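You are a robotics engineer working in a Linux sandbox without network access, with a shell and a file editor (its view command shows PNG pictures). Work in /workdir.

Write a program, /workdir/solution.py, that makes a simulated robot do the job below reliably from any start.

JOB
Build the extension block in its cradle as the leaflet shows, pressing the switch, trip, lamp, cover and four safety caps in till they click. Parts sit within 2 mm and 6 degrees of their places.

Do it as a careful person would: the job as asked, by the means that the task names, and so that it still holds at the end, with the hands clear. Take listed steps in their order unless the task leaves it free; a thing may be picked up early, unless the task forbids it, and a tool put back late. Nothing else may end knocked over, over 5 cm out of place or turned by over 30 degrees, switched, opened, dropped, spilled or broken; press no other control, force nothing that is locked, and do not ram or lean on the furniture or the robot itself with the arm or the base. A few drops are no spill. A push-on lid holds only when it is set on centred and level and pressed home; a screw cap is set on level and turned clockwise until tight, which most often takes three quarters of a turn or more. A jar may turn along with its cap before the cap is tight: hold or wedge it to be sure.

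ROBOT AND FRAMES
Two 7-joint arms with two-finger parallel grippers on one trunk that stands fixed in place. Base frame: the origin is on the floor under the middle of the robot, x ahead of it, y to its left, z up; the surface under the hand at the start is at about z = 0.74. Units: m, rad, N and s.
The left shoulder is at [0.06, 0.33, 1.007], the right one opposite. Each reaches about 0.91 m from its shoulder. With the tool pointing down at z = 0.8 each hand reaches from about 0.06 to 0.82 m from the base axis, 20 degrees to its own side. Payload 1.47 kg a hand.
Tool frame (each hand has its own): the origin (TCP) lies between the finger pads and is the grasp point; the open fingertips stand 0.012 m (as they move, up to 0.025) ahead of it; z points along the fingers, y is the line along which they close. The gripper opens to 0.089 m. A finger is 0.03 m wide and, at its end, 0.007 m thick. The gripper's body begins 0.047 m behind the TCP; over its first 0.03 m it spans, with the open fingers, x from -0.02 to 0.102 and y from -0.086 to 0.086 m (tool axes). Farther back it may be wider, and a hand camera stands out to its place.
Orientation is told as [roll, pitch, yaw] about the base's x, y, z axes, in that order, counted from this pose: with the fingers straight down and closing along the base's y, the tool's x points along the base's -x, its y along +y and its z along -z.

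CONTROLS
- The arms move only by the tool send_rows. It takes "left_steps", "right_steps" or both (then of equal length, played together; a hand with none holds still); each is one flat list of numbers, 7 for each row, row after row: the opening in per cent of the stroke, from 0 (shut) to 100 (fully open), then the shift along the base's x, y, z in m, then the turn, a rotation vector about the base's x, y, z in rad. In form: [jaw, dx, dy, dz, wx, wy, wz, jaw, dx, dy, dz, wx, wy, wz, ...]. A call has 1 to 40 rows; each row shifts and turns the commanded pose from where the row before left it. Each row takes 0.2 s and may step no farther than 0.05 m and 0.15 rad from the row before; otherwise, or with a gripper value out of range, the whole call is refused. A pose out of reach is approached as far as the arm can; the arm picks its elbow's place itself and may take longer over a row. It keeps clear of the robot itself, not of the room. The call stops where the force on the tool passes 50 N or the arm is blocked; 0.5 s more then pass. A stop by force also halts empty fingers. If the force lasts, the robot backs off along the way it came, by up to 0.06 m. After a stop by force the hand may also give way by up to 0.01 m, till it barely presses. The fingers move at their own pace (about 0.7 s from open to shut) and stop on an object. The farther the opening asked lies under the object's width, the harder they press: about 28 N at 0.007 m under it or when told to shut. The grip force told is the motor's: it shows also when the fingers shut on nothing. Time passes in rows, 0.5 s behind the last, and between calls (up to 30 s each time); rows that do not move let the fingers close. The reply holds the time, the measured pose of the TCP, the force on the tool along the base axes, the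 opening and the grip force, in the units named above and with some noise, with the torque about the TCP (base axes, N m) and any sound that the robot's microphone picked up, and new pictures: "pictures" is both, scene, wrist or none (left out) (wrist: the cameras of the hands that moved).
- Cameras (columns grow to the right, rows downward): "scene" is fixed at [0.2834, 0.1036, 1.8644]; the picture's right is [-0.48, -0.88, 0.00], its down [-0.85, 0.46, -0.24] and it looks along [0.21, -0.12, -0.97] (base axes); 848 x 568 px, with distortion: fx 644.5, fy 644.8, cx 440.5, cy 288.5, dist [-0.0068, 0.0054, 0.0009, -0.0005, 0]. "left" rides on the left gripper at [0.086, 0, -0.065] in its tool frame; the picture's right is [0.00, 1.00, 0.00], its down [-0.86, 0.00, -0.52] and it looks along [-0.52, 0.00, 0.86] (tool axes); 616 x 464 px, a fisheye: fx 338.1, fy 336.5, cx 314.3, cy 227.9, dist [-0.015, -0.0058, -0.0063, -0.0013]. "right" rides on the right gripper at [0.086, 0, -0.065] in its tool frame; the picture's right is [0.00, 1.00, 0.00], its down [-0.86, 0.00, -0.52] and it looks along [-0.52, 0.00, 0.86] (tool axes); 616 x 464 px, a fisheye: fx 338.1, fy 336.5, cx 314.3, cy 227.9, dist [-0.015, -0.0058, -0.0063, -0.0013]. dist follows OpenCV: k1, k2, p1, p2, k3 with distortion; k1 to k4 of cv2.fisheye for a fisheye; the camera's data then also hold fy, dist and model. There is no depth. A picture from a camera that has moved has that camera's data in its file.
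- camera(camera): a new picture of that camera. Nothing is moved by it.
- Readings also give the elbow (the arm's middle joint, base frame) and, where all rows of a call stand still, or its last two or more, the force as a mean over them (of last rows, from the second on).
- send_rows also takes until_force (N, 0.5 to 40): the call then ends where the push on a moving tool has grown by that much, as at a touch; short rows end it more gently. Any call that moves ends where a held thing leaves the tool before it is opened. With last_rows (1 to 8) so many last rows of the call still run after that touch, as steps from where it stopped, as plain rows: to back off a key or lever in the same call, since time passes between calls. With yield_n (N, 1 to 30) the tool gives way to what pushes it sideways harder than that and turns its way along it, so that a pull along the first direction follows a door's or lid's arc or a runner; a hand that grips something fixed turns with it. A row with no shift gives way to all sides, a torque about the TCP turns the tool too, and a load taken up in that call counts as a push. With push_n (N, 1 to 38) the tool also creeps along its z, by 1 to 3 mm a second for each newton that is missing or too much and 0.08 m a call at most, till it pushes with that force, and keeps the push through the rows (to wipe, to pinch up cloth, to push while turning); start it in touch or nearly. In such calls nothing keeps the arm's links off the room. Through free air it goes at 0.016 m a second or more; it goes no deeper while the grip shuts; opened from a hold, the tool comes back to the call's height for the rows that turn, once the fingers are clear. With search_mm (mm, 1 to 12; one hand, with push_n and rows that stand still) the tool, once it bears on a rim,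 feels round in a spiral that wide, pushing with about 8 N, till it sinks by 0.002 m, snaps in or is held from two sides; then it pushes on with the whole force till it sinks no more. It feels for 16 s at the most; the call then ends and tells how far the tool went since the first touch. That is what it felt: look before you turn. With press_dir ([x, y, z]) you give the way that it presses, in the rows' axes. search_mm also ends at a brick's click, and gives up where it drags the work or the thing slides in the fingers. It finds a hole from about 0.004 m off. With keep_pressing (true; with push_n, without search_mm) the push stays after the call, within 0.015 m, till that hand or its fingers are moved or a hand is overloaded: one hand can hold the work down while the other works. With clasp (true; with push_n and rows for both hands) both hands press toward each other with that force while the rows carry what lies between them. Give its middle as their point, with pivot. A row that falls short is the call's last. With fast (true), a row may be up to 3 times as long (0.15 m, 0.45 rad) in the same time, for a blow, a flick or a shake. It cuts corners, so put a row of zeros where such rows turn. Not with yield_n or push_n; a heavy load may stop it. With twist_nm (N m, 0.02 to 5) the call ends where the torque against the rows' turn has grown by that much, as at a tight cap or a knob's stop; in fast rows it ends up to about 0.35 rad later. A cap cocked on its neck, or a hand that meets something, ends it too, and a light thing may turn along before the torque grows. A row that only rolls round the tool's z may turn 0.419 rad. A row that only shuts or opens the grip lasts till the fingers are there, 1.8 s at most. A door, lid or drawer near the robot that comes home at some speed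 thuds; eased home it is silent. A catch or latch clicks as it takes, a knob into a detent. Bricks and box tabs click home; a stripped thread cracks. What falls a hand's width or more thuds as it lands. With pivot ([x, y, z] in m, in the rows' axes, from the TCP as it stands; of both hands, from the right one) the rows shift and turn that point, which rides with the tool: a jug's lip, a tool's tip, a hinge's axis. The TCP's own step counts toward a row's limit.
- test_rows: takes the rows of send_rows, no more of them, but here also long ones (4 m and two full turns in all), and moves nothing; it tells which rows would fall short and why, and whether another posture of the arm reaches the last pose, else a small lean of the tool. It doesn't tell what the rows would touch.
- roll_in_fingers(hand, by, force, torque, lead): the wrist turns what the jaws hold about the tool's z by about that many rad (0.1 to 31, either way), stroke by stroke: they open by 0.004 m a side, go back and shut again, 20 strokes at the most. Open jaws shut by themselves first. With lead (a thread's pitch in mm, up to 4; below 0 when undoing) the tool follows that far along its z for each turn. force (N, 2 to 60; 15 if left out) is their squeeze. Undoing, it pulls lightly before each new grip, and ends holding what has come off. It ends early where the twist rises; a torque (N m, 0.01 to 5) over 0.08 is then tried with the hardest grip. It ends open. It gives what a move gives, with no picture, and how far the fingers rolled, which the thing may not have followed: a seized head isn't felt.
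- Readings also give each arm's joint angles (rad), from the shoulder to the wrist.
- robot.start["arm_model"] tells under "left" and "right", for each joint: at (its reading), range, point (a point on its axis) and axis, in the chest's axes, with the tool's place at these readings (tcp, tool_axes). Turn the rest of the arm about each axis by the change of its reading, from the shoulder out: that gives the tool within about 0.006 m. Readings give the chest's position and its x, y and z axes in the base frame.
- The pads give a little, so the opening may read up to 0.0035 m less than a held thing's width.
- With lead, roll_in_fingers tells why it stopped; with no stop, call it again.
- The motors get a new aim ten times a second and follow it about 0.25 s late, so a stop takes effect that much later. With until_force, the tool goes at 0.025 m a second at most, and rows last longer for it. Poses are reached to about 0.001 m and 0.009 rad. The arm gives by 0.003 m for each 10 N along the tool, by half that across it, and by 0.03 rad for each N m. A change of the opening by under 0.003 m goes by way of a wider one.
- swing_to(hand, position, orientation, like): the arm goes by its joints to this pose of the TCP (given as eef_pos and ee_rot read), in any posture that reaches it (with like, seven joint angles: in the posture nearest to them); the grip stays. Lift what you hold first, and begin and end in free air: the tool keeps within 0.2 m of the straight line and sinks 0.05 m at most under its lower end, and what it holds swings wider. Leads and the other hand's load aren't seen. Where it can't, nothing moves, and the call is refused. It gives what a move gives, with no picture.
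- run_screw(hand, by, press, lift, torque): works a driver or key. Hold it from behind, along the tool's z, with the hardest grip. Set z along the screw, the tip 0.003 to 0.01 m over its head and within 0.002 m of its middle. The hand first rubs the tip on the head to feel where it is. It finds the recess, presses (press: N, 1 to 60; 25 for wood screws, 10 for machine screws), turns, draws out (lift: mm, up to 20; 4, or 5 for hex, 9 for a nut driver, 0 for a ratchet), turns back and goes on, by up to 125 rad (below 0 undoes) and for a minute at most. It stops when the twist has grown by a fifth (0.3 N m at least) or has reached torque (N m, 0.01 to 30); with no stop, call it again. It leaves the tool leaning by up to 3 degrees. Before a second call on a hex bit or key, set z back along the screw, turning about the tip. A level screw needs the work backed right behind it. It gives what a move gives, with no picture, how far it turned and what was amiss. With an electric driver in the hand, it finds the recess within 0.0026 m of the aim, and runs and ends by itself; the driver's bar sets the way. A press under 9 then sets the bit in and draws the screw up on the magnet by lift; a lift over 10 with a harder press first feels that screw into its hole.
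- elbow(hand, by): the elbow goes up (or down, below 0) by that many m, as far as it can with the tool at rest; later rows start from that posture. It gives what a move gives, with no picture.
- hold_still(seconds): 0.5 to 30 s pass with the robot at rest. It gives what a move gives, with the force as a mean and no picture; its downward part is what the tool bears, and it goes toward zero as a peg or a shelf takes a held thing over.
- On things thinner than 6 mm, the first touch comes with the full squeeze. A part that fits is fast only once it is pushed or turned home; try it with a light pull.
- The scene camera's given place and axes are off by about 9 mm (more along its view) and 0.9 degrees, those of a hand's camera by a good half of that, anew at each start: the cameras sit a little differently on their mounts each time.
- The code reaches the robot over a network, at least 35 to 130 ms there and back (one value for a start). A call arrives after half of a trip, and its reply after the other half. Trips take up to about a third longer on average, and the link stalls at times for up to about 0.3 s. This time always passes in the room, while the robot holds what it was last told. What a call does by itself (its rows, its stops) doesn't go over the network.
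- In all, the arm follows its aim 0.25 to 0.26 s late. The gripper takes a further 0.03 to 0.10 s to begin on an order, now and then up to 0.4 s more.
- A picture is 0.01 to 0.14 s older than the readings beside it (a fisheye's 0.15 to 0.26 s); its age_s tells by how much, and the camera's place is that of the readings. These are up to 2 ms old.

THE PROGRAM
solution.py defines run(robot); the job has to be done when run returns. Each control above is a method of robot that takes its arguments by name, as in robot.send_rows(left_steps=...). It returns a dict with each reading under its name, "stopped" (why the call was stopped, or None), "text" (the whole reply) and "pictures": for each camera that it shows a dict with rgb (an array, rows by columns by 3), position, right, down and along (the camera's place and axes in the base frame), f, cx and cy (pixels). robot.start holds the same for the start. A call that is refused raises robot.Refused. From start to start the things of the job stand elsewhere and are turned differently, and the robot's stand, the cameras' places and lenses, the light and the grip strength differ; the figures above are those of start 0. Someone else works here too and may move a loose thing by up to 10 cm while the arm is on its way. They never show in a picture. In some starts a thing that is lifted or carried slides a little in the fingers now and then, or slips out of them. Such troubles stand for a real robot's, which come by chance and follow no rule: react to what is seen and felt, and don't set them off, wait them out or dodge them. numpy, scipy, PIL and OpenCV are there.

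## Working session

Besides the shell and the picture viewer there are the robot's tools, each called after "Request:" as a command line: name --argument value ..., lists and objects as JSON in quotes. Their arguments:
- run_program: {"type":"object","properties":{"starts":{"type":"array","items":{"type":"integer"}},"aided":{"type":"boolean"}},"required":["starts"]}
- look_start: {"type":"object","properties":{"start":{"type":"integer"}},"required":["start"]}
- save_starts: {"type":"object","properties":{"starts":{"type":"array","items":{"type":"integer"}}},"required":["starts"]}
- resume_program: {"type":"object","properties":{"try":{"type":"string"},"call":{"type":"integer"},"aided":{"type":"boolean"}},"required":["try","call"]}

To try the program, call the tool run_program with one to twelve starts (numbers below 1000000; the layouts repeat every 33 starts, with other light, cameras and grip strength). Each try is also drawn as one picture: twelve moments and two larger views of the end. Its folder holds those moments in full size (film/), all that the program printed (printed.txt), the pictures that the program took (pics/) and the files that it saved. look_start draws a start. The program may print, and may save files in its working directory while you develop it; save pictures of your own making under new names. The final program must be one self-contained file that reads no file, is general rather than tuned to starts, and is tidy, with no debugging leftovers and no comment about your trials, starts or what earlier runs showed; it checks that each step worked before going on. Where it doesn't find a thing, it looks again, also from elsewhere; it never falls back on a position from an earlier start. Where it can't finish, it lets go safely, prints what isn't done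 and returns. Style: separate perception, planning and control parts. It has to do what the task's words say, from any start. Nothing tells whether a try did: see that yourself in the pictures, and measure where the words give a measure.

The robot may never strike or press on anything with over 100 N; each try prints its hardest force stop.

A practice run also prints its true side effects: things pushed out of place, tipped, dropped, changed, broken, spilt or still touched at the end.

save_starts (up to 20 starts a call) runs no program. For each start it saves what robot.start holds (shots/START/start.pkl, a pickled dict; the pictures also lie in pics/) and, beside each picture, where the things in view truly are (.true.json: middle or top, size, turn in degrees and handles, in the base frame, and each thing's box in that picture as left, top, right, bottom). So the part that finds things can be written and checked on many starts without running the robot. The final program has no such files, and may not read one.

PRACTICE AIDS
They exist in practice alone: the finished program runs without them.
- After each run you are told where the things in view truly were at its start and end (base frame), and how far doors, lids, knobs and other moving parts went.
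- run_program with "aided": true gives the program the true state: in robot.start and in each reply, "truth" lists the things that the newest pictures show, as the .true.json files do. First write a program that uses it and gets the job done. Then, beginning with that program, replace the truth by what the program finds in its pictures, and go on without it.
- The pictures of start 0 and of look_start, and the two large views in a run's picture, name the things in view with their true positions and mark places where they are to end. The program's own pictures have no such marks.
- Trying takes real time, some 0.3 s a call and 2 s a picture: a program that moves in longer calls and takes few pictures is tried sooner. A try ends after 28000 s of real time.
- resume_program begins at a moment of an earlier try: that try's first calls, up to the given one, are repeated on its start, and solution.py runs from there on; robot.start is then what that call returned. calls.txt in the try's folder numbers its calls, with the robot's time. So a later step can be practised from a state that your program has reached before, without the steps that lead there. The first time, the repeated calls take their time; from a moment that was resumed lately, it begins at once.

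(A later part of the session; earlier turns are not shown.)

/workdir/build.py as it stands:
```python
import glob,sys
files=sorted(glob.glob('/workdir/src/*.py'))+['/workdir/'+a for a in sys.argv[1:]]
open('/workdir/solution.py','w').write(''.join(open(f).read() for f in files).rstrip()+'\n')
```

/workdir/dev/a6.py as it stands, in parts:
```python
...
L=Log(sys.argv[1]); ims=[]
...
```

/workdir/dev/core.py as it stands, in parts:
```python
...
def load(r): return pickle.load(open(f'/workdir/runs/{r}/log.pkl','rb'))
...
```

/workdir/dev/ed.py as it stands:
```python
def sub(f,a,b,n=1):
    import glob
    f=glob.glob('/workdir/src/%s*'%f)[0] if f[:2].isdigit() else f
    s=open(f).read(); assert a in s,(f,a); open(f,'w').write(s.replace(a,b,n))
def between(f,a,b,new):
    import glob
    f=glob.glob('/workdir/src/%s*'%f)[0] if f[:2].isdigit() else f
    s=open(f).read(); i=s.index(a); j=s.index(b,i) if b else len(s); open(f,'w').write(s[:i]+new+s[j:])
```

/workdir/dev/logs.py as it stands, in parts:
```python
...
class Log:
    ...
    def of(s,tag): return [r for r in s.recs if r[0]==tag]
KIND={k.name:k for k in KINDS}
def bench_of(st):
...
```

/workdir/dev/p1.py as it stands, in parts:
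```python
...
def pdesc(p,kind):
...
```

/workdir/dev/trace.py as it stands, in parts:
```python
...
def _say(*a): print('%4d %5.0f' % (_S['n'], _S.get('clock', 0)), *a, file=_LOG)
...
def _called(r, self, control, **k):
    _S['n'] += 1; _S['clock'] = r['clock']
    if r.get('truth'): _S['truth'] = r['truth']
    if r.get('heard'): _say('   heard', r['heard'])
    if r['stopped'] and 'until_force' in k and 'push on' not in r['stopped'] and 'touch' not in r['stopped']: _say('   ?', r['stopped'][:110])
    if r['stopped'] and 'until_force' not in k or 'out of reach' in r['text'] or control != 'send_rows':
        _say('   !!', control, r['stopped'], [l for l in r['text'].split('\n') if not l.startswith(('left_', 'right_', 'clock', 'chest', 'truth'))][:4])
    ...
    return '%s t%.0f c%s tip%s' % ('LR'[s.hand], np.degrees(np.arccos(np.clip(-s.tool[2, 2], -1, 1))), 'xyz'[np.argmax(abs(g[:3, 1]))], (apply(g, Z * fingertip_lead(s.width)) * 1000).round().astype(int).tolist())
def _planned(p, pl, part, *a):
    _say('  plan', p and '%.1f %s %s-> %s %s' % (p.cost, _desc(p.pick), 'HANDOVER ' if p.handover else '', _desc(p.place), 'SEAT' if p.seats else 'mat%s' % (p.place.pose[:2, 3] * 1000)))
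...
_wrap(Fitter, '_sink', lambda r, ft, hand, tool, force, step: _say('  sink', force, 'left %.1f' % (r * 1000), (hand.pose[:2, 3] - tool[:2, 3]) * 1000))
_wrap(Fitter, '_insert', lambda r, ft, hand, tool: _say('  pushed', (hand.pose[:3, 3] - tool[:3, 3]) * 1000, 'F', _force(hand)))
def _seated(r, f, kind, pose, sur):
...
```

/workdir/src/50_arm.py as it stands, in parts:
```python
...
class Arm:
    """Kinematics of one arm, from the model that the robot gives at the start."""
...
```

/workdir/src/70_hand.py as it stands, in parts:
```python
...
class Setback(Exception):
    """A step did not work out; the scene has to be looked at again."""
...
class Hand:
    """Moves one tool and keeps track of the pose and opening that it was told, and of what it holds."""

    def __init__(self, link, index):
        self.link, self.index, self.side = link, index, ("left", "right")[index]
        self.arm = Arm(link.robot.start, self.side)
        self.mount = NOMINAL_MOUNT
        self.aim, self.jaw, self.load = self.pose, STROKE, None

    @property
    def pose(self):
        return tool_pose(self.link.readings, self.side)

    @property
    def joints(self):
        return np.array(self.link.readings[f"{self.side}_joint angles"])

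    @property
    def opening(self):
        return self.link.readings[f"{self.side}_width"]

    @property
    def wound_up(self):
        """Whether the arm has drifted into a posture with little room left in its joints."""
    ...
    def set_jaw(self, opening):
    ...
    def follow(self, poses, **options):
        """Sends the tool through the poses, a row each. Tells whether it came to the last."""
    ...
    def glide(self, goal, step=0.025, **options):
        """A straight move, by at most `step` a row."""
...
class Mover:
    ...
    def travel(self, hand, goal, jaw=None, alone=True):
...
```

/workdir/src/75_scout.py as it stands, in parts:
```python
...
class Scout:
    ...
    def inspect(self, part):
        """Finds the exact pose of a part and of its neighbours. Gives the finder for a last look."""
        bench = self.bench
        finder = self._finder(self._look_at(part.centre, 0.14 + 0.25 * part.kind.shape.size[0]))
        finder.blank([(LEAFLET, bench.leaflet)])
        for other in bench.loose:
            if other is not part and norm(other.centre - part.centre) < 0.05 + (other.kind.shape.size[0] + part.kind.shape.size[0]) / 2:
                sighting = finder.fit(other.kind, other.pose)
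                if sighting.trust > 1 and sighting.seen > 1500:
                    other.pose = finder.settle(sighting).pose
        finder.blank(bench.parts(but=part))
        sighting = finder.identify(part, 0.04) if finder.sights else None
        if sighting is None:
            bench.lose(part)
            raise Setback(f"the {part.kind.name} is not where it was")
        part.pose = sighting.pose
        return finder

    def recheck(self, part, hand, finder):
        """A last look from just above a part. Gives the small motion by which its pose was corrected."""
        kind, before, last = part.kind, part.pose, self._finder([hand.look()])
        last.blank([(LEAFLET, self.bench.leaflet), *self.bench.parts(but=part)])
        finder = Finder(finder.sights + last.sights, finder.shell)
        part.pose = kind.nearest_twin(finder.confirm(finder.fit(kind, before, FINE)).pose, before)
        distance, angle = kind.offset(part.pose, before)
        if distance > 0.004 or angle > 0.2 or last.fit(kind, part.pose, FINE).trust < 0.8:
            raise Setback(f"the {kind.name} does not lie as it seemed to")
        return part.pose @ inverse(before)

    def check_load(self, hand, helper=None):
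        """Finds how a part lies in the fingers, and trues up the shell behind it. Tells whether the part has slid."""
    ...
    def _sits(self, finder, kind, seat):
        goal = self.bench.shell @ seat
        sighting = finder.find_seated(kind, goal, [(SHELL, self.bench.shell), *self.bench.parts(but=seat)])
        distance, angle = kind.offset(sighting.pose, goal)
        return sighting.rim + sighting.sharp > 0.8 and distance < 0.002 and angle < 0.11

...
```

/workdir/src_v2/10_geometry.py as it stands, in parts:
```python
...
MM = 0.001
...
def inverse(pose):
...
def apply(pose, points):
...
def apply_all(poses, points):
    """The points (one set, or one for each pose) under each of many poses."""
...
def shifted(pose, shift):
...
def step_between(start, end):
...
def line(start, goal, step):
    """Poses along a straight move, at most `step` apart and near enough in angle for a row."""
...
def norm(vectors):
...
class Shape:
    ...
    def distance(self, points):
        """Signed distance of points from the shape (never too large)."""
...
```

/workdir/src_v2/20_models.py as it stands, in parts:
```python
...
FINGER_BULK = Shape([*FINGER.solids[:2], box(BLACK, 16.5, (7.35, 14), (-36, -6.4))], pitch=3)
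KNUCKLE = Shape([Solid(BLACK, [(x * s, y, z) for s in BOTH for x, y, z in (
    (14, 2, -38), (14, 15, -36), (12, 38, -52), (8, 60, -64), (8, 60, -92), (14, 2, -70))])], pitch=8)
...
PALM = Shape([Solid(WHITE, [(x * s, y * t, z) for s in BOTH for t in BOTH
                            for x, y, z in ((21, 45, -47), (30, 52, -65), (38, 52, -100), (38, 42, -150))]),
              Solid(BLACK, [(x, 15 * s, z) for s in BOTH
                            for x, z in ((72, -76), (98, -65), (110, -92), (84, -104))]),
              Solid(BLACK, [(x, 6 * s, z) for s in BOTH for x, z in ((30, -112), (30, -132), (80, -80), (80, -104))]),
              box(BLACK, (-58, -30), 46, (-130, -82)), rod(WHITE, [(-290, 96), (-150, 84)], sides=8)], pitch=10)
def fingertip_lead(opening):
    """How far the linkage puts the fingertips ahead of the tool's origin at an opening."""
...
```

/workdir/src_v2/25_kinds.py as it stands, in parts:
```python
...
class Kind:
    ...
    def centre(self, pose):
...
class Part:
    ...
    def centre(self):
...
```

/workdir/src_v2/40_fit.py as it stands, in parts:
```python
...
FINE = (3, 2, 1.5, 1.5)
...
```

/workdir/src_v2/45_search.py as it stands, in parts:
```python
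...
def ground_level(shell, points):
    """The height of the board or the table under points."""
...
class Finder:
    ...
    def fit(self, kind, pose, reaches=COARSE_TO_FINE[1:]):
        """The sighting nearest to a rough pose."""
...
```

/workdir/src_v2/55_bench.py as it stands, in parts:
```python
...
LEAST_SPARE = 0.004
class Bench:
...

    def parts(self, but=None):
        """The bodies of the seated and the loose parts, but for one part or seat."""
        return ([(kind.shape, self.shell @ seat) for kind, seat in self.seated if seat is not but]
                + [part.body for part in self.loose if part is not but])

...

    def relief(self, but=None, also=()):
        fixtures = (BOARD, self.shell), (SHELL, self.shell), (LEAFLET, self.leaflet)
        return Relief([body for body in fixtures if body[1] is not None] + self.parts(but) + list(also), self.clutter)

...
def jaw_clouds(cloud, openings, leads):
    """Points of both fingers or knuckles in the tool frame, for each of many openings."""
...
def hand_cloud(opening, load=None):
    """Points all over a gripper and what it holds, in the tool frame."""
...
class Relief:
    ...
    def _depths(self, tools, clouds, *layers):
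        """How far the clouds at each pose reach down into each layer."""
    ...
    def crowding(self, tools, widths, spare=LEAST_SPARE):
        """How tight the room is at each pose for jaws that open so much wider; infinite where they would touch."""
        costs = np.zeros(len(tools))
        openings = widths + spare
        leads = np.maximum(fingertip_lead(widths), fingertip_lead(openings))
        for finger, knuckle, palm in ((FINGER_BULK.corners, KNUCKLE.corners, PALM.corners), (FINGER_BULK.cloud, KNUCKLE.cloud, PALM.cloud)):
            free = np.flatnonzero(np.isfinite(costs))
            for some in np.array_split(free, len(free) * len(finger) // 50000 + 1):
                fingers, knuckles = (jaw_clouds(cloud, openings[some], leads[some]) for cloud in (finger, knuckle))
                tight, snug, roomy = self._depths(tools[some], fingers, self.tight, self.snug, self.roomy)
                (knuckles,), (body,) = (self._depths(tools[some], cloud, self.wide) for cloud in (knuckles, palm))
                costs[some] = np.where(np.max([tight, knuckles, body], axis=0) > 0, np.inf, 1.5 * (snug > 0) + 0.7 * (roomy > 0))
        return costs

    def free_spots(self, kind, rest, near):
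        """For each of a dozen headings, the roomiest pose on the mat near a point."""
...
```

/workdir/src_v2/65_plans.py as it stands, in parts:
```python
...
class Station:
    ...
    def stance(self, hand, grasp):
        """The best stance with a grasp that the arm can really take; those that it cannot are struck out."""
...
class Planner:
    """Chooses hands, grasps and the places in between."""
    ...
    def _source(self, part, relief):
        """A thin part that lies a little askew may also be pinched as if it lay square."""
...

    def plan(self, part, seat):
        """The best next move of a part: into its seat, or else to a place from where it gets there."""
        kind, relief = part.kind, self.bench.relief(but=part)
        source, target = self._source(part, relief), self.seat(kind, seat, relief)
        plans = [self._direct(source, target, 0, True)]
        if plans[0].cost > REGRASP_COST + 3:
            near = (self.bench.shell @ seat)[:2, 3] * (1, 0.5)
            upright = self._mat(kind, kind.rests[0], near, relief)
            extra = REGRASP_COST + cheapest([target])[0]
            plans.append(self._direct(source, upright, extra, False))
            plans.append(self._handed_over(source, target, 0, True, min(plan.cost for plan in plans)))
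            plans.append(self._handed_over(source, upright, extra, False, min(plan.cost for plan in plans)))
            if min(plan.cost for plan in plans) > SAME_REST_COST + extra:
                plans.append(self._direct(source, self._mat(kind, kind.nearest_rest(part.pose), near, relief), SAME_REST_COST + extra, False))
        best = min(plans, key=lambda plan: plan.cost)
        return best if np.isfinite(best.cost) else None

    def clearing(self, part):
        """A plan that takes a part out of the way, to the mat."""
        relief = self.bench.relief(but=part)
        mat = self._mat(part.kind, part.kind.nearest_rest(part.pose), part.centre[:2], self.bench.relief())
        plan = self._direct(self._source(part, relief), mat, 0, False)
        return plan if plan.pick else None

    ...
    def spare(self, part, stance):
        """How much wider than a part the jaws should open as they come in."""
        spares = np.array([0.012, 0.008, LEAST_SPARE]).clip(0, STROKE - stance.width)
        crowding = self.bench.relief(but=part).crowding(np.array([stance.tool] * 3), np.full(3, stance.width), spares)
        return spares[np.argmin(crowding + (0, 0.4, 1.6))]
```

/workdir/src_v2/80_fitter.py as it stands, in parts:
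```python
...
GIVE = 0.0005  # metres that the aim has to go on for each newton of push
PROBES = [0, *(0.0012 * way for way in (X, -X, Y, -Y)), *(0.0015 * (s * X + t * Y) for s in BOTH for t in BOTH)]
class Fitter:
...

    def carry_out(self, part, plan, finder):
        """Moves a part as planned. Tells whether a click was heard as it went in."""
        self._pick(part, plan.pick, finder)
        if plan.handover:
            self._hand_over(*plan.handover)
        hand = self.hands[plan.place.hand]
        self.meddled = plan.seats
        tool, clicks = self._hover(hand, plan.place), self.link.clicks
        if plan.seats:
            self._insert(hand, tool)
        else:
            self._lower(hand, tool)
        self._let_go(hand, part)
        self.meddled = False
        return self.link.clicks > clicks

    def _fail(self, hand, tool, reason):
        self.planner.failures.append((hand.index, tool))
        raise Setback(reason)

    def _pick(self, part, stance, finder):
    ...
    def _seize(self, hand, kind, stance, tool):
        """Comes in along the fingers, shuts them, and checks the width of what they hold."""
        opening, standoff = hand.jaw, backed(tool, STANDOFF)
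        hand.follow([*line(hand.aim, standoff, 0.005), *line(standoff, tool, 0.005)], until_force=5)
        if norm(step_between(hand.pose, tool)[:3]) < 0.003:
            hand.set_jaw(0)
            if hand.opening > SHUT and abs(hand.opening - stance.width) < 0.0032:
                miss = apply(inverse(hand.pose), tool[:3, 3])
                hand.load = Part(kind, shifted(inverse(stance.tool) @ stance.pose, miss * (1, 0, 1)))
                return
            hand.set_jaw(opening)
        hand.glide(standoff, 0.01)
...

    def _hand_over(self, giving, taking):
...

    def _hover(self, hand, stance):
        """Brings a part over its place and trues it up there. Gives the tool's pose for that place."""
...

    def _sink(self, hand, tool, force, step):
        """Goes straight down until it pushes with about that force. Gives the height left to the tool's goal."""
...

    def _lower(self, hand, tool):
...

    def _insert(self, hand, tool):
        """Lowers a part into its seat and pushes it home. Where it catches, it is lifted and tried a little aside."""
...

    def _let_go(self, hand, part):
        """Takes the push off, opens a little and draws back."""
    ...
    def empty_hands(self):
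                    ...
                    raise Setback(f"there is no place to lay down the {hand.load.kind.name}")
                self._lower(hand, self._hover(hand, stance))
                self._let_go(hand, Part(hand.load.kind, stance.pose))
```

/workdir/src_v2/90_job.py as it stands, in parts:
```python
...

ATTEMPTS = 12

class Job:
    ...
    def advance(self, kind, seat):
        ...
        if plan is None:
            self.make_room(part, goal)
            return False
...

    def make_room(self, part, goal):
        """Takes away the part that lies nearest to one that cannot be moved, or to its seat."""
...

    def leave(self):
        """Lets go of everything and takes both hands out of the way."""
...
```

View /workdir/v/a8.png

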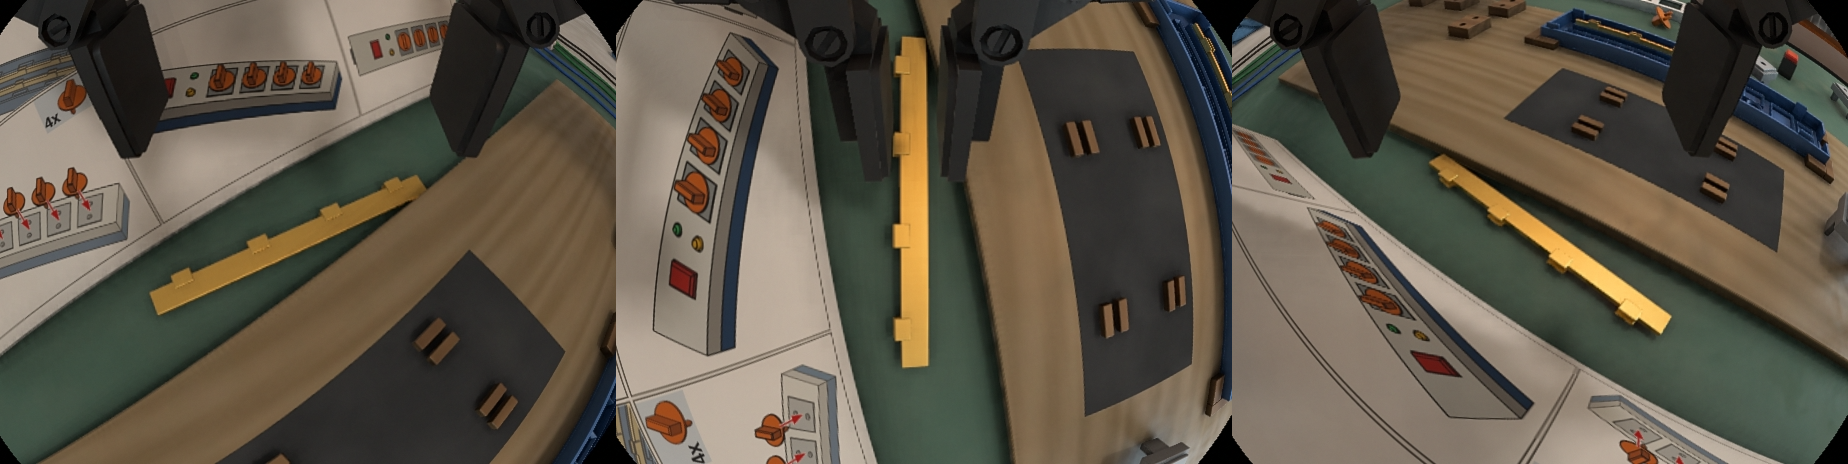

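```bash
cd /workdir; ls v/stock_*| tr '\n' ' '; cat dev/p1.py | head -30; cat > dev/p5.py <<'E'
exec(open('/workdir/dev/logs.py').read())
np.set_printoptions(precision=1, suppress=True, linewidth=200)
run=sys.argv[1]; L=Log(run); st=pickle.load(open('shots/%s/start.pkl'%run.split('start')[1],'rb')); arms=[Arm(st,s) for s in ('left','right')]
rec=[r for r in L.of('identify') if r[1][0]==int(sys.argv[2])][0]
b=bench_of(rec[5]); kind=KIND[rec[2]]; part=min((p for p in b.loose if p.kind is kind),key=lambda p:norm(p.centre-kind.centre(rec[4]))); part.pose=rec[4]
print('leaflet',b.leaflet[:3,3]*1000,np.degrees(np.arctan2(b.leaflet[1,0],b.leaflet[0,0])),'rail in leaflet frame',apply(inverse(b.leaflet)@part.pose,np.array([[-.078,0,.007],[.078,0,.007]]))*1000,'in shell',apply(inverse(b.shell)@part.pose,np.array([[-.078,0,.007],[.078,0,.007]]))*1000, part.pose[2,:3]*57)
rel=b.relief(but=part); pl=Planner(b,arms); S=pl._source(part,rel); g=S.grasps
print(len(S.poses))
tilt=np.degrees(np.arccos(-S.tools[:,2,2])); k=np.flatnonzero((tilt<20)&(np.abs(S.tools[:,2,1])<0.03))
w=g.widths[S.grasp_of[k]]; op=w+LEAST_SPARE; leads=fingertip_lead(op)
f=rel._depths(S.tools[k],jaw_clouds(FINGER_BULK.cloud,op,leads),rel.tight)[0]; kn,=rel._depths(S.tools[k],jaw_clouds(KNUCKLE.cloud,op,leads),rel.wide); pa,=rel._depths(S.tools[k],PALM.cloud,rel.wide)
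strain=np.min([a.strain(S.tools[k]) for a in arms],axis=0); tips=apply_all(g.poses[S.grasp_of[k]],(leads[:,None]*Z)[:,None])[:,0]
for i in np.argsort(np.maximum(np.maximum(f,kn),pa))[:25]: print('t%.0f'%tilt[k[i]],tips[i]*1000,'w%.1f weak %.1f'%(w[i]*1000,g.weakness[S.grasp_of[k[i]]]),'finger %.1f knuckle %.1f palm %.1f strain %.1f'%(f[i]*1000,kn[i]*1000,pa[i]*1000,strain[i]))
E
python dev/p5.py 017_start0 24
```

```text
v/stock_009_start0.pkl v/stock_009_start4.pkl v/stock_009_start9.pkl v/stock_010_start1.pkl v/stock_010_start10.pkl v/stock_010_start14.pkl v/stock_010_start21.pkl v/stock_010_start23.pkl v/stock_010_start26.pkl v/stock_010_start3.pkl v/stock_010_start30.pkl v/stock_010_start31.pkl v/stock_010_start7.pkl exec(open('/workdir/dev/core.py').read())
BYNAME={k.name:k for k in KINDS}
def desc(s,kind):
    g=inverse(s.pose)@s.tool; tip=apply(g,Z*fingertip_lead(s.width))*1000
    return '%s t%.0f c%s tip%s'%('LR'[s.hand],np.degrees(np.arccos(-s.tool[2,2])),'xyz'[np.argmax(abs(g[:3,1]))],tip.round().astype(int).tolist())
def pdesc(p,kind):
    if p is None: return 'NONE'
    return '%.1f %s %s-> %s %s'%(p.cost,desc(p.pick,kind),'H(%.0f,%.0f z%.2f) '%(*[np.degrees(np.arccos(-s.tool[2,2])) for s in p.handover],p.handover[0].pose[2,3]) if p.handover else '',desc(p.place,kind) if p.handover else 't%.0f'%np.degrees(np.arccos(-p.place.tool[2,2])),'SEAT' if p.seats else 'mat%s'%p.place.pose[:2,3].round(2))
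if __name__=='__main__':
  for r in sys.argv[1:]:
    B,leaf,S=pickle.load(open(f'/workdir/v/stock_{r}.pkl','rb')); n=int(r.split('start')[1])
    st=pickle.load(open(f'/workdir/shots/{n}/start.pkl','rb'))
    bench=Bench(); bench.shell=B; bench.leaflet=leaf; bench.loose=[Part(BYNAME[k],p) for k,p in S]
    pl=Planner(bench,[Arm(st,s) for s in ('left','right')]); print('==',r); T0=time.time()
    for kind in KINDS:
        for seat in kind.seats:
            c=[p for p in bench.loose if p.kind is kind]
            if not c: continue
            part=max(c,key=lambda p:p.centre[1]); out=[]
            head='%s %s up%.0f'%(kind.name.split()[-1],part.centre[:2].round(2),np.degrees(np.arccos(part.pose[2,2])))
            t=time.time()
            for i in range(4):
                p=pl.plan(part,seat); out.append(pdesc(p,kind))
                if p is None or p.seats: break
                part.pose=p.place.pose
            if len(out)>1 or p is None or p.cost>float(os.environ.get('MIN',0)): print(head,'%.0fs'%(time.time()-t),' | '.join(out))
            bench.loose.remove(part); bench.seated.append((kind,seat))
    print('total',round(time.time()-T0))
leaflet [ 766.1 -123.5  740.2] -91.58398203656031 rail in leaflet frame [[ 62.7 -53.2   2.6]
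 [-91.1 -27.2   3. ]] in shell [[109.6 188.3  -6.4]
 [-43.5 218.4  -6. ]] [ 0.1 56.2  9.5]
2
t15 [-11.    2.6   7. ] w14.0 weak 6.8 finger 0.4 knuckle -0.4 palm -49.0 strain 0.0
t15 [-11.    2.6   7. ] w14.0 weak 6.8 finger 0.4 knuckle -0.4 palm -36.1 strain 0.0
t15 [-10.8   1.6   7. ] w14.0 weak 3.9 finger 1.3 knuckle 0.5 palm -48.1 strain 0.0
t15 [-10.8   1.6   7. ] w14.0 weak 3.9 finger 1.3 knuckle 0.5 palm -35.1 strain 0.0
t15 [-10.4   0.1   7. ] w14.0 weak 3.1 finger 2.8 knuckle 2.9 palm -46.6 strain 0.0
t15 [-10.4   0.1   7. ] w14.0 weak 3.1 finger 2.8 knuckle 2.9 palm -33.7 strain 0.0
t15 [-20.5  -0.6   7. ] w14.0 weak 3.0 finger 3.6 knuckle 0.7 palm -32.9 strain 0.0
t15 [-20.5  -0.6   7. ] w14.0 weak 3.0 finger 3.6 knuckle 0.7 palm -48.8 strain 0.0
t15 [-10.   -1.3   7. ] w14.0 weak 2.3 finger 4.2 knuckle 4.4 palm -45.2 strain 0.0
t15 [-10.   -1.3   7. ] w14.0 weak 2.3 finger 4.2 knuckle 4.4 palm -32.2 strain 0.0
t15 [-20.2  -2.    7. ] w14.0 weak 2.0 finger 5.0 knuckle 2.2 palm -47.4 strain 0.0
t15 [-20.2  -2.    7. ] w14.0 weak 2.0 finger 5.0 knuckle 2.2 palm -31.4 strain 0.0
t0 [-20.  -1.   7.] w14.0 weak 4.2 finger 1.6 knuckle 5.9 palm -38.4 strain 0.3
t0 [-20.  -1.   7.] w14.0 weak 4.2 finger 1.6 knuckle 5.9 palm -38.4 strain 0.3
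t15 [-9.5 -3.2  7. ] w14.0 weak 2.0 finger 6.2 knuckle 6.3 palm -43.3 strain 0.0
t15 [-9.5 -3.2  7. ] w14.0 weak 2.0 finger 6.2 knuckle 6.3 palm -30.3 strain 0.0
t0 [-30.  -1.   7.] w14.0 weak 4.8 finger 6.8 knuckle 2.9 palm -42.5 strain 0.2
t0 [-30.  -1.   7.] w14.0 weak 4.8 finger 6.8 knuckle 2.9 palm -42.5 strain 0.2
t0 [-50.  -1.   7.] w14.0 weak 5.8 finger 6.8 knuckle -3.0 palm -48.4 strain 0.0
t0 [-50.  -1.   7.] w14.0 weak 5.8 finger 6.8 knuckle -3.0 palm -48.4 strain 0.0
t0 [-20.  -2.   7.] w14.0 weak 2.8 finger 2.6 knuckle 6.9 palm -37.4 strain 0.3
t0 [-20.  -2.   7.] w14.0 weak 2.8 finger 2.6 knuckle 6.9 palm -37.4 strain 0.3
t15 [-19.6  -4.    7. ] w14.0 weak 1.6 finger 6.9 knuckle 4.0 palm -45.5 strain 0.0
t15 [-19.6  -4.    7. ] w14.0 weak 1.6 finger 6.9 knuckle 4.0 palm -29.5 strain 0.0
t15 [-71.9   2.3   7. ] w14.0 weak 7.9 finger 7.6 knuckle -3.6 palm -43.7 strain 0.6
```

```bash
cd /workdir; cat > /tmp/e.py <<'E'
exec(open('/workdir/dev/ed.py').read())
sub('40','''    @property
    def trust(self):''','''    @property
    def traced(self):
        """From 0 to 2: how much of its outline and creases shows, which holds in the shade too."""
        return self.rim + self.sharp

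    @property
    def trust(self):''')
sub('75','last.fit(kind, part.pose, FINE).trust < 0.8','last.fit(kind, part.pose, FINE).traced < 0.5')
sub('75','sighting.rim + sighting.sharp > 0.8','sighting.traced > 0.8')
between('55','''                tight, snug, roomy = self._depths''','''        return costs

    def free_spots''','''                tight, snug, roomy = self._depths(tools[some], fingers, self.tight, self.snug, self.roomy)
                grazing, near = self._depths(tools[some], knuckles, self.snug, self.wide)
                body, = self._depths(tools[some], palm, self.wide)
                costs[some] = np.where(np.max([tight - MM, grazing, body], axis=0) > 0, np.inf,
                                       4 * tight.clip(0) / MM + 1.5 * (snug > 0) + 0.7 * (roomy > 0) + 0.4 * near.clip(0) / MM)
''')
between('80','    def carry_out(','    def _fail(','''    def carry_out(self, part, plan, finder):
        """Moves a part as planned. Tells whether a click was heard as it went in."""
        hand, place = self.hands[plan.place.hand], inverse(self.bench.shell) @ plan.place.pose
        self._pick(part, plan.pick, finder)
        if plan.handover:
            self._hand_over(*plan.handover)
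        self.meddled, clicks = plan.seats, self.link.clicks
        if not plan.seats:
            self._lower(hand, self._hover(hand, place))
        elif not any(self._insert(hand, self._hover(hand, place), probes) for probes in (PROBES[:5], PROBES)):
            self._fail(hand, plan.place.tool, f"the {part.kind.name} did not go into its seat")
        self._let_go(hand, part)
        self.meddled = False
        return self.link.clicks > clicks

''')
between('80','        hand.follow([*line(hand.aim, standoff','            hand.set_jaw(0)','''        hand.follow([*line(hand.aim, standoff, 0.005), *line(standoff, tool, 0.005)], until_force=5)
        if norm(step_between(hand.pose, tool)[:3]) < 0.003:
            if apply(tool, hand_cloud(stance.width))[:, 2].min() < ground_level(self.bench.shell, tool[:3, 3]) + 0.0015:
                hand.glide(shifted(hand.aim, -0.003 * Z), 0.001, until_force=2.5)
''')
sub('80','"""Comes in along the fingers, shuts them, and checks the width of what they hold."""','"""Comes in along the fingers, feels for the ground under a flat part, shuts, and checks the width held."""')
between('80','    def _hover(','    def _sink(','''    def _hover(self, hand, place):
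        """Brings a part over a place in the shell's frame and trues it up there. Gives the tool's pose for that place."""
        relief, tool = self.bench.relief(), self.bench.shell @ place @ inverse(hand.load.pose)
        lift = max(0.022, relief.lift(tool[None], hand_cloud(hand.opening, hand.load), aside=8, above=8)[0])
        if norm(hand.aim[:3, 3] - tool[:3, 3]) > lift:
            self.mover.travel(hand, shifted(tool, lift * Z))
        else:
            hand.glide(shifted(tool, lift * Z), 0.01)
        slid = self.scout.check_load(hand)
        tool = self.bench.shell @ place @ inverse(hand.load.pose)
        if slid and np.isinf(self.bench.relief().crowding(tool[None], np.array([hand.opening]))[0]):
            raise Setback(f"the {hand.load.kind.name} has slid too far in the fingers")
        hand.glide(shifted(tool, lift * Z), 0.005)
        return tool

''')
between('80','    def _insert(','    def _let_go(','''    def _insert(self, hand, tool, probes):
        """Lowers a part and pushes it home; where it catches, it is lifted and tried a little aside. Tells whether it went in."""
        kind, clicks = hand.load.kind, self.link.clicks
        for probe in probes:
            if probe is not PROBES[0]:
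                lifted = shifted(hand.aim, 0.004 * Z)
                hand.follow([lifted, shifted(tool, probe + Z * (lifted[2, 3] - tool[2, 3]))])
            if self._sink(hand, tool, 5, 0.004) < 0.003 or self._sink(hand, tool, 10, 0.002) < 0.003:
                for force in (8, 14, 19) if kind.clicks else (8,):
                    if force == 8 or self.link.clicks == clicks:
                        hand.glide(shifted(hand.aim, Z * (hand.pose[2, 3] - force * GIVE - hand.aim[2, 3])), 0.002)
            if hand.pose[2, 3] - tool[2, 3] < 0.002 or self.link.clicks > clicks:
                return True
        hand.glide(shifted(hand.aim, Z * max(0.004, tool[2, 3] + 0.018 - hand.aim[2, 3])), 0.01)
        return False

''')
sub('80','self._lower(hand, self._hover(hand, stance))\n                self._let_go','self._lower(hand, self._hover(hand, inverse(self.bench.shell) @ stance.pose))\n                self._let_go')
between('90','    def make_room(','    def leave(','''    def make_room(self, part, seat):
        """Takes away the nearest of the parts that block a part or its seat."""
        bench = self.bench
        own = np.vstack([apply(pose, part.kind.shape.cloud[::10]) for pose in (part.pose, bench.shell @ seat)])
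        gaps = {other: other.kind.shape.distance(apply(inverse(other.pose), own)).min() for other in bench.loose}
        near = sorted((other for other in gaps if other is not part and gaps[other] < 0.06), key=gaps.get)
        for other in near if self.planner.plan(part, seat, without=near) else ():
            if self.planner.clearing(other):
                finder = self.scout.inspect(other)
                plan = self.planner.clearing(other)
                if plan:
                    self.fitter.carry_out(other, plan, finder)
                    return
        raise Setback(f"no way was found to take up the {part.kind.name} and put it in")

''')
sub('90','self.make_room(part, goal)','self.make_room(part, seat)')
sub('90','ATTEMPTS = 12','ATTEMPTS = 16')
sub('65','def plan(self, part, seat):','def plan(self, part, seat, without=()):')
sub('65','kind, relief = part.kind, self.bench.relief(but=part)\n        source','kind, relief = part.kind, self.bench.relief(but=[part, *without])\n        source')
sub('65','relief = self.bench.relief(but=part)','relief = self.bench.relief(but=[part])')
sub('65','self.bench.relief(but=part).crowding','self.bench.relief(but=[part]).crowding')
sub('55','def relief(self, but=None, also=()):','def relief(self, but=(), also=()):')
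between('55','    def parts(self','    @property\n    def covered','''    def parts(self, but=()):
        """The bodies of the seated and the loose parts, but for some parts or seats."""
        skipped = set(map(id, but))
        return ([(kind.shape, self.shell @ seat) for kind, seat in self.seated if id(seat) not in skipped]
                + [part.body for part in self.loose if id(part) not in skipped])

''')
sub('75','bench.parts(but=part))','bench.parts(but=[part]))'); sub('75','bench.parts(but=part)])','bench.parts(but=[part])])'); sub('75','parts(but=seat)','parts(but=[seat])')
sub('dev/trace.py',"lambda r, ft, hand, tool: _say('  pushed',","lambda r, ft, hand, tool, probes: _say('  pushed', r,")
sub('dev/trace.py',"def _planned(p, pl, part, *a):","def _planned(p, pl, part, *a, **k):")
sub('dev/trace.py',"and 'push on' not in r['stopped']","and 'changed by as much' not in r['stopped']")
E
python /tmp/e.py; grep -n "but=" src/*; sed -i 's/but=part/but=[part]/' dev/p5.py dev/a7.py dev/a6.py
cat > dev/p6.py <<'E'
exec(open('/workdir/dev/logs.py').read()); exec(open('/workdir/dev/p1.py').read().split('if __name__')[0].split('\n',1)[1])
run=sys.argv[1]; L=Log(run); st=pickle.load(open('shots/%s/start.pkl'%run.split('start')[1],'rb')); arms=[Arm(st,s) for s in ('left','right')]
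for first in sys.argv[2:]:
    rec=[r for r in L.of('identify') if r[1][0]==int(first)][0]
    b=bench_of(rec[5]); kind=KIND[rec[2]]; part=min((p for p in b.loose if p.kind is kind),key=lambda p:norm(p.centre-kind.centre(rec[4]))); part.pose=rec[4]
    seat=next(s for s in kind.seats if not any(s is t for _,t in b.seated)); t=time.time(); p=Planner(b,arms).plan(part,seat)
    print(first,pdesc(p,kind),'%.0fs'%(time.time()-t), p and 'low %.1f lean %.0f'%(apply(p.pick.tool,hand_cloud(p.pick.width))[:,2].min()*1000-740,p.pick.tool[2,1]*57))
E
python dev/p6.py 017_start0 24 30 36 42 48 50 53; MIN=9 python dev/p1.py 010_start31 010_start14 010_start7
```

```text
src/55_bench.py:16:    def parts(self, but=()):
src/55_bench.py:34:    def relief(self, but=(), also=()):
src/65_plans.py:139:        kind, relief = part.kind, self.bench.relief(but=[part, *without])
src/65_plans.py:156:        relief = self.bench.relief(but=[part])
src/65_plans.py:182:        crowding = self.bench.relief(but=[part]).crowding(np.array([stance.tool] * 3), np.full(3, stance.width), spares)
src/75_scout.py:94:        finder.blank(bench.parts(but=[part]))
src/75_scout.py:105:        last.blank([(LEAFLET, self.bench.leaflet), *self.bench.parts(but=[part])])
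src/75_scout.py:144:        sighting = finder.find_seated(kind, goal, [(SHELL, self.bench.shell), *self.bench.parts(but=[seat])])
24 17.6 R t10 cz tip[20, -1, 7] H(66,25 z0.85) -> L t0 cy tip[-20, 0, 10] SEAT 9s low 0.7 lean -10
30 18.8 R t10 cz tip[-20, 1, 7] H(70,30 z0.85) -> L t0 cy tip[20, 0, 10] SEAT 7s low 0.4 lean -10
36 18.3 R t10 cz tip[20, -1, 7] H(73,32 z0.85) -> L t0 cy tip[-20, 0, 10] SEAT 7s low 0.5 lean 10
42 18.8 R t10 cz tip[-20, 1, 7] H(70,30 z0.85) -> L t0 cy tip[20, 0, 10] SEAT 6s low 0.4 lean -10
48 18.7 R t10 cz tip[-20, 1, 7] H(46,51 z0.85) -> L t0 cy tip[20, 0, 10] SEAT 7s low 0.4 lean -10
50 18.7 R t10 cz tip[-20, 1, 7] H(46,51 z0.85) -> L t0 cy tip[20, 0, 10] SEAT 6s low 0.4 lean -10
53 19.1 R t10 cz tip[-60, 1, 7] H(44,51 z0.85) -> L t0 cy tip[20, 0, 9] SEAT 6s low 0.4 lean -10
== 010_start31
rail [0.72 0.05] up59 9s NONE
trip [0.73 0.3 ] up90 13s 9.3 L t0 cx tip[0, 4, -8] H(67,32 z0.85) -> R t0 cy tip[6, 0, 15] SEAT
lamp [0.45 0.24] up90 14s 16.6 L t45 cx tip[0, 8, 15] -> t45 mat[0.4  0.04] | 4.1 L t15 cx tip[0, 12, 18] -> t15 SEAT
insert [0.71 0.18] up13 18s 5.8 L t2 cx tip[0, 1, 9] -> t15 mat[0.38 0.02] | 1.1 L t0 cy tip[0, 0, 16] -> t0 SEAT
total 93
== 010_start14
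rail [0.77 0.  ] up76 7s 21.4 R t26 cz tip[-50, 6, 7] H(48,45 z0.84) -> L t0 cy tip[20, 0, 9] SEAT
total 54
== 010_start7
rail [0.72 0.24] up63 7s NONE
total 39
```

```bash
cd /workdir; python build.py dev/trace.py; python -c "
import ast; ast.parse(open('solution.py').read())"; rm -rf runs/01[0-6]_*/log.pks; df -h /workdir | tail -1
```

```text
/dev/vda        252G  3.6G   78G   5% /
```

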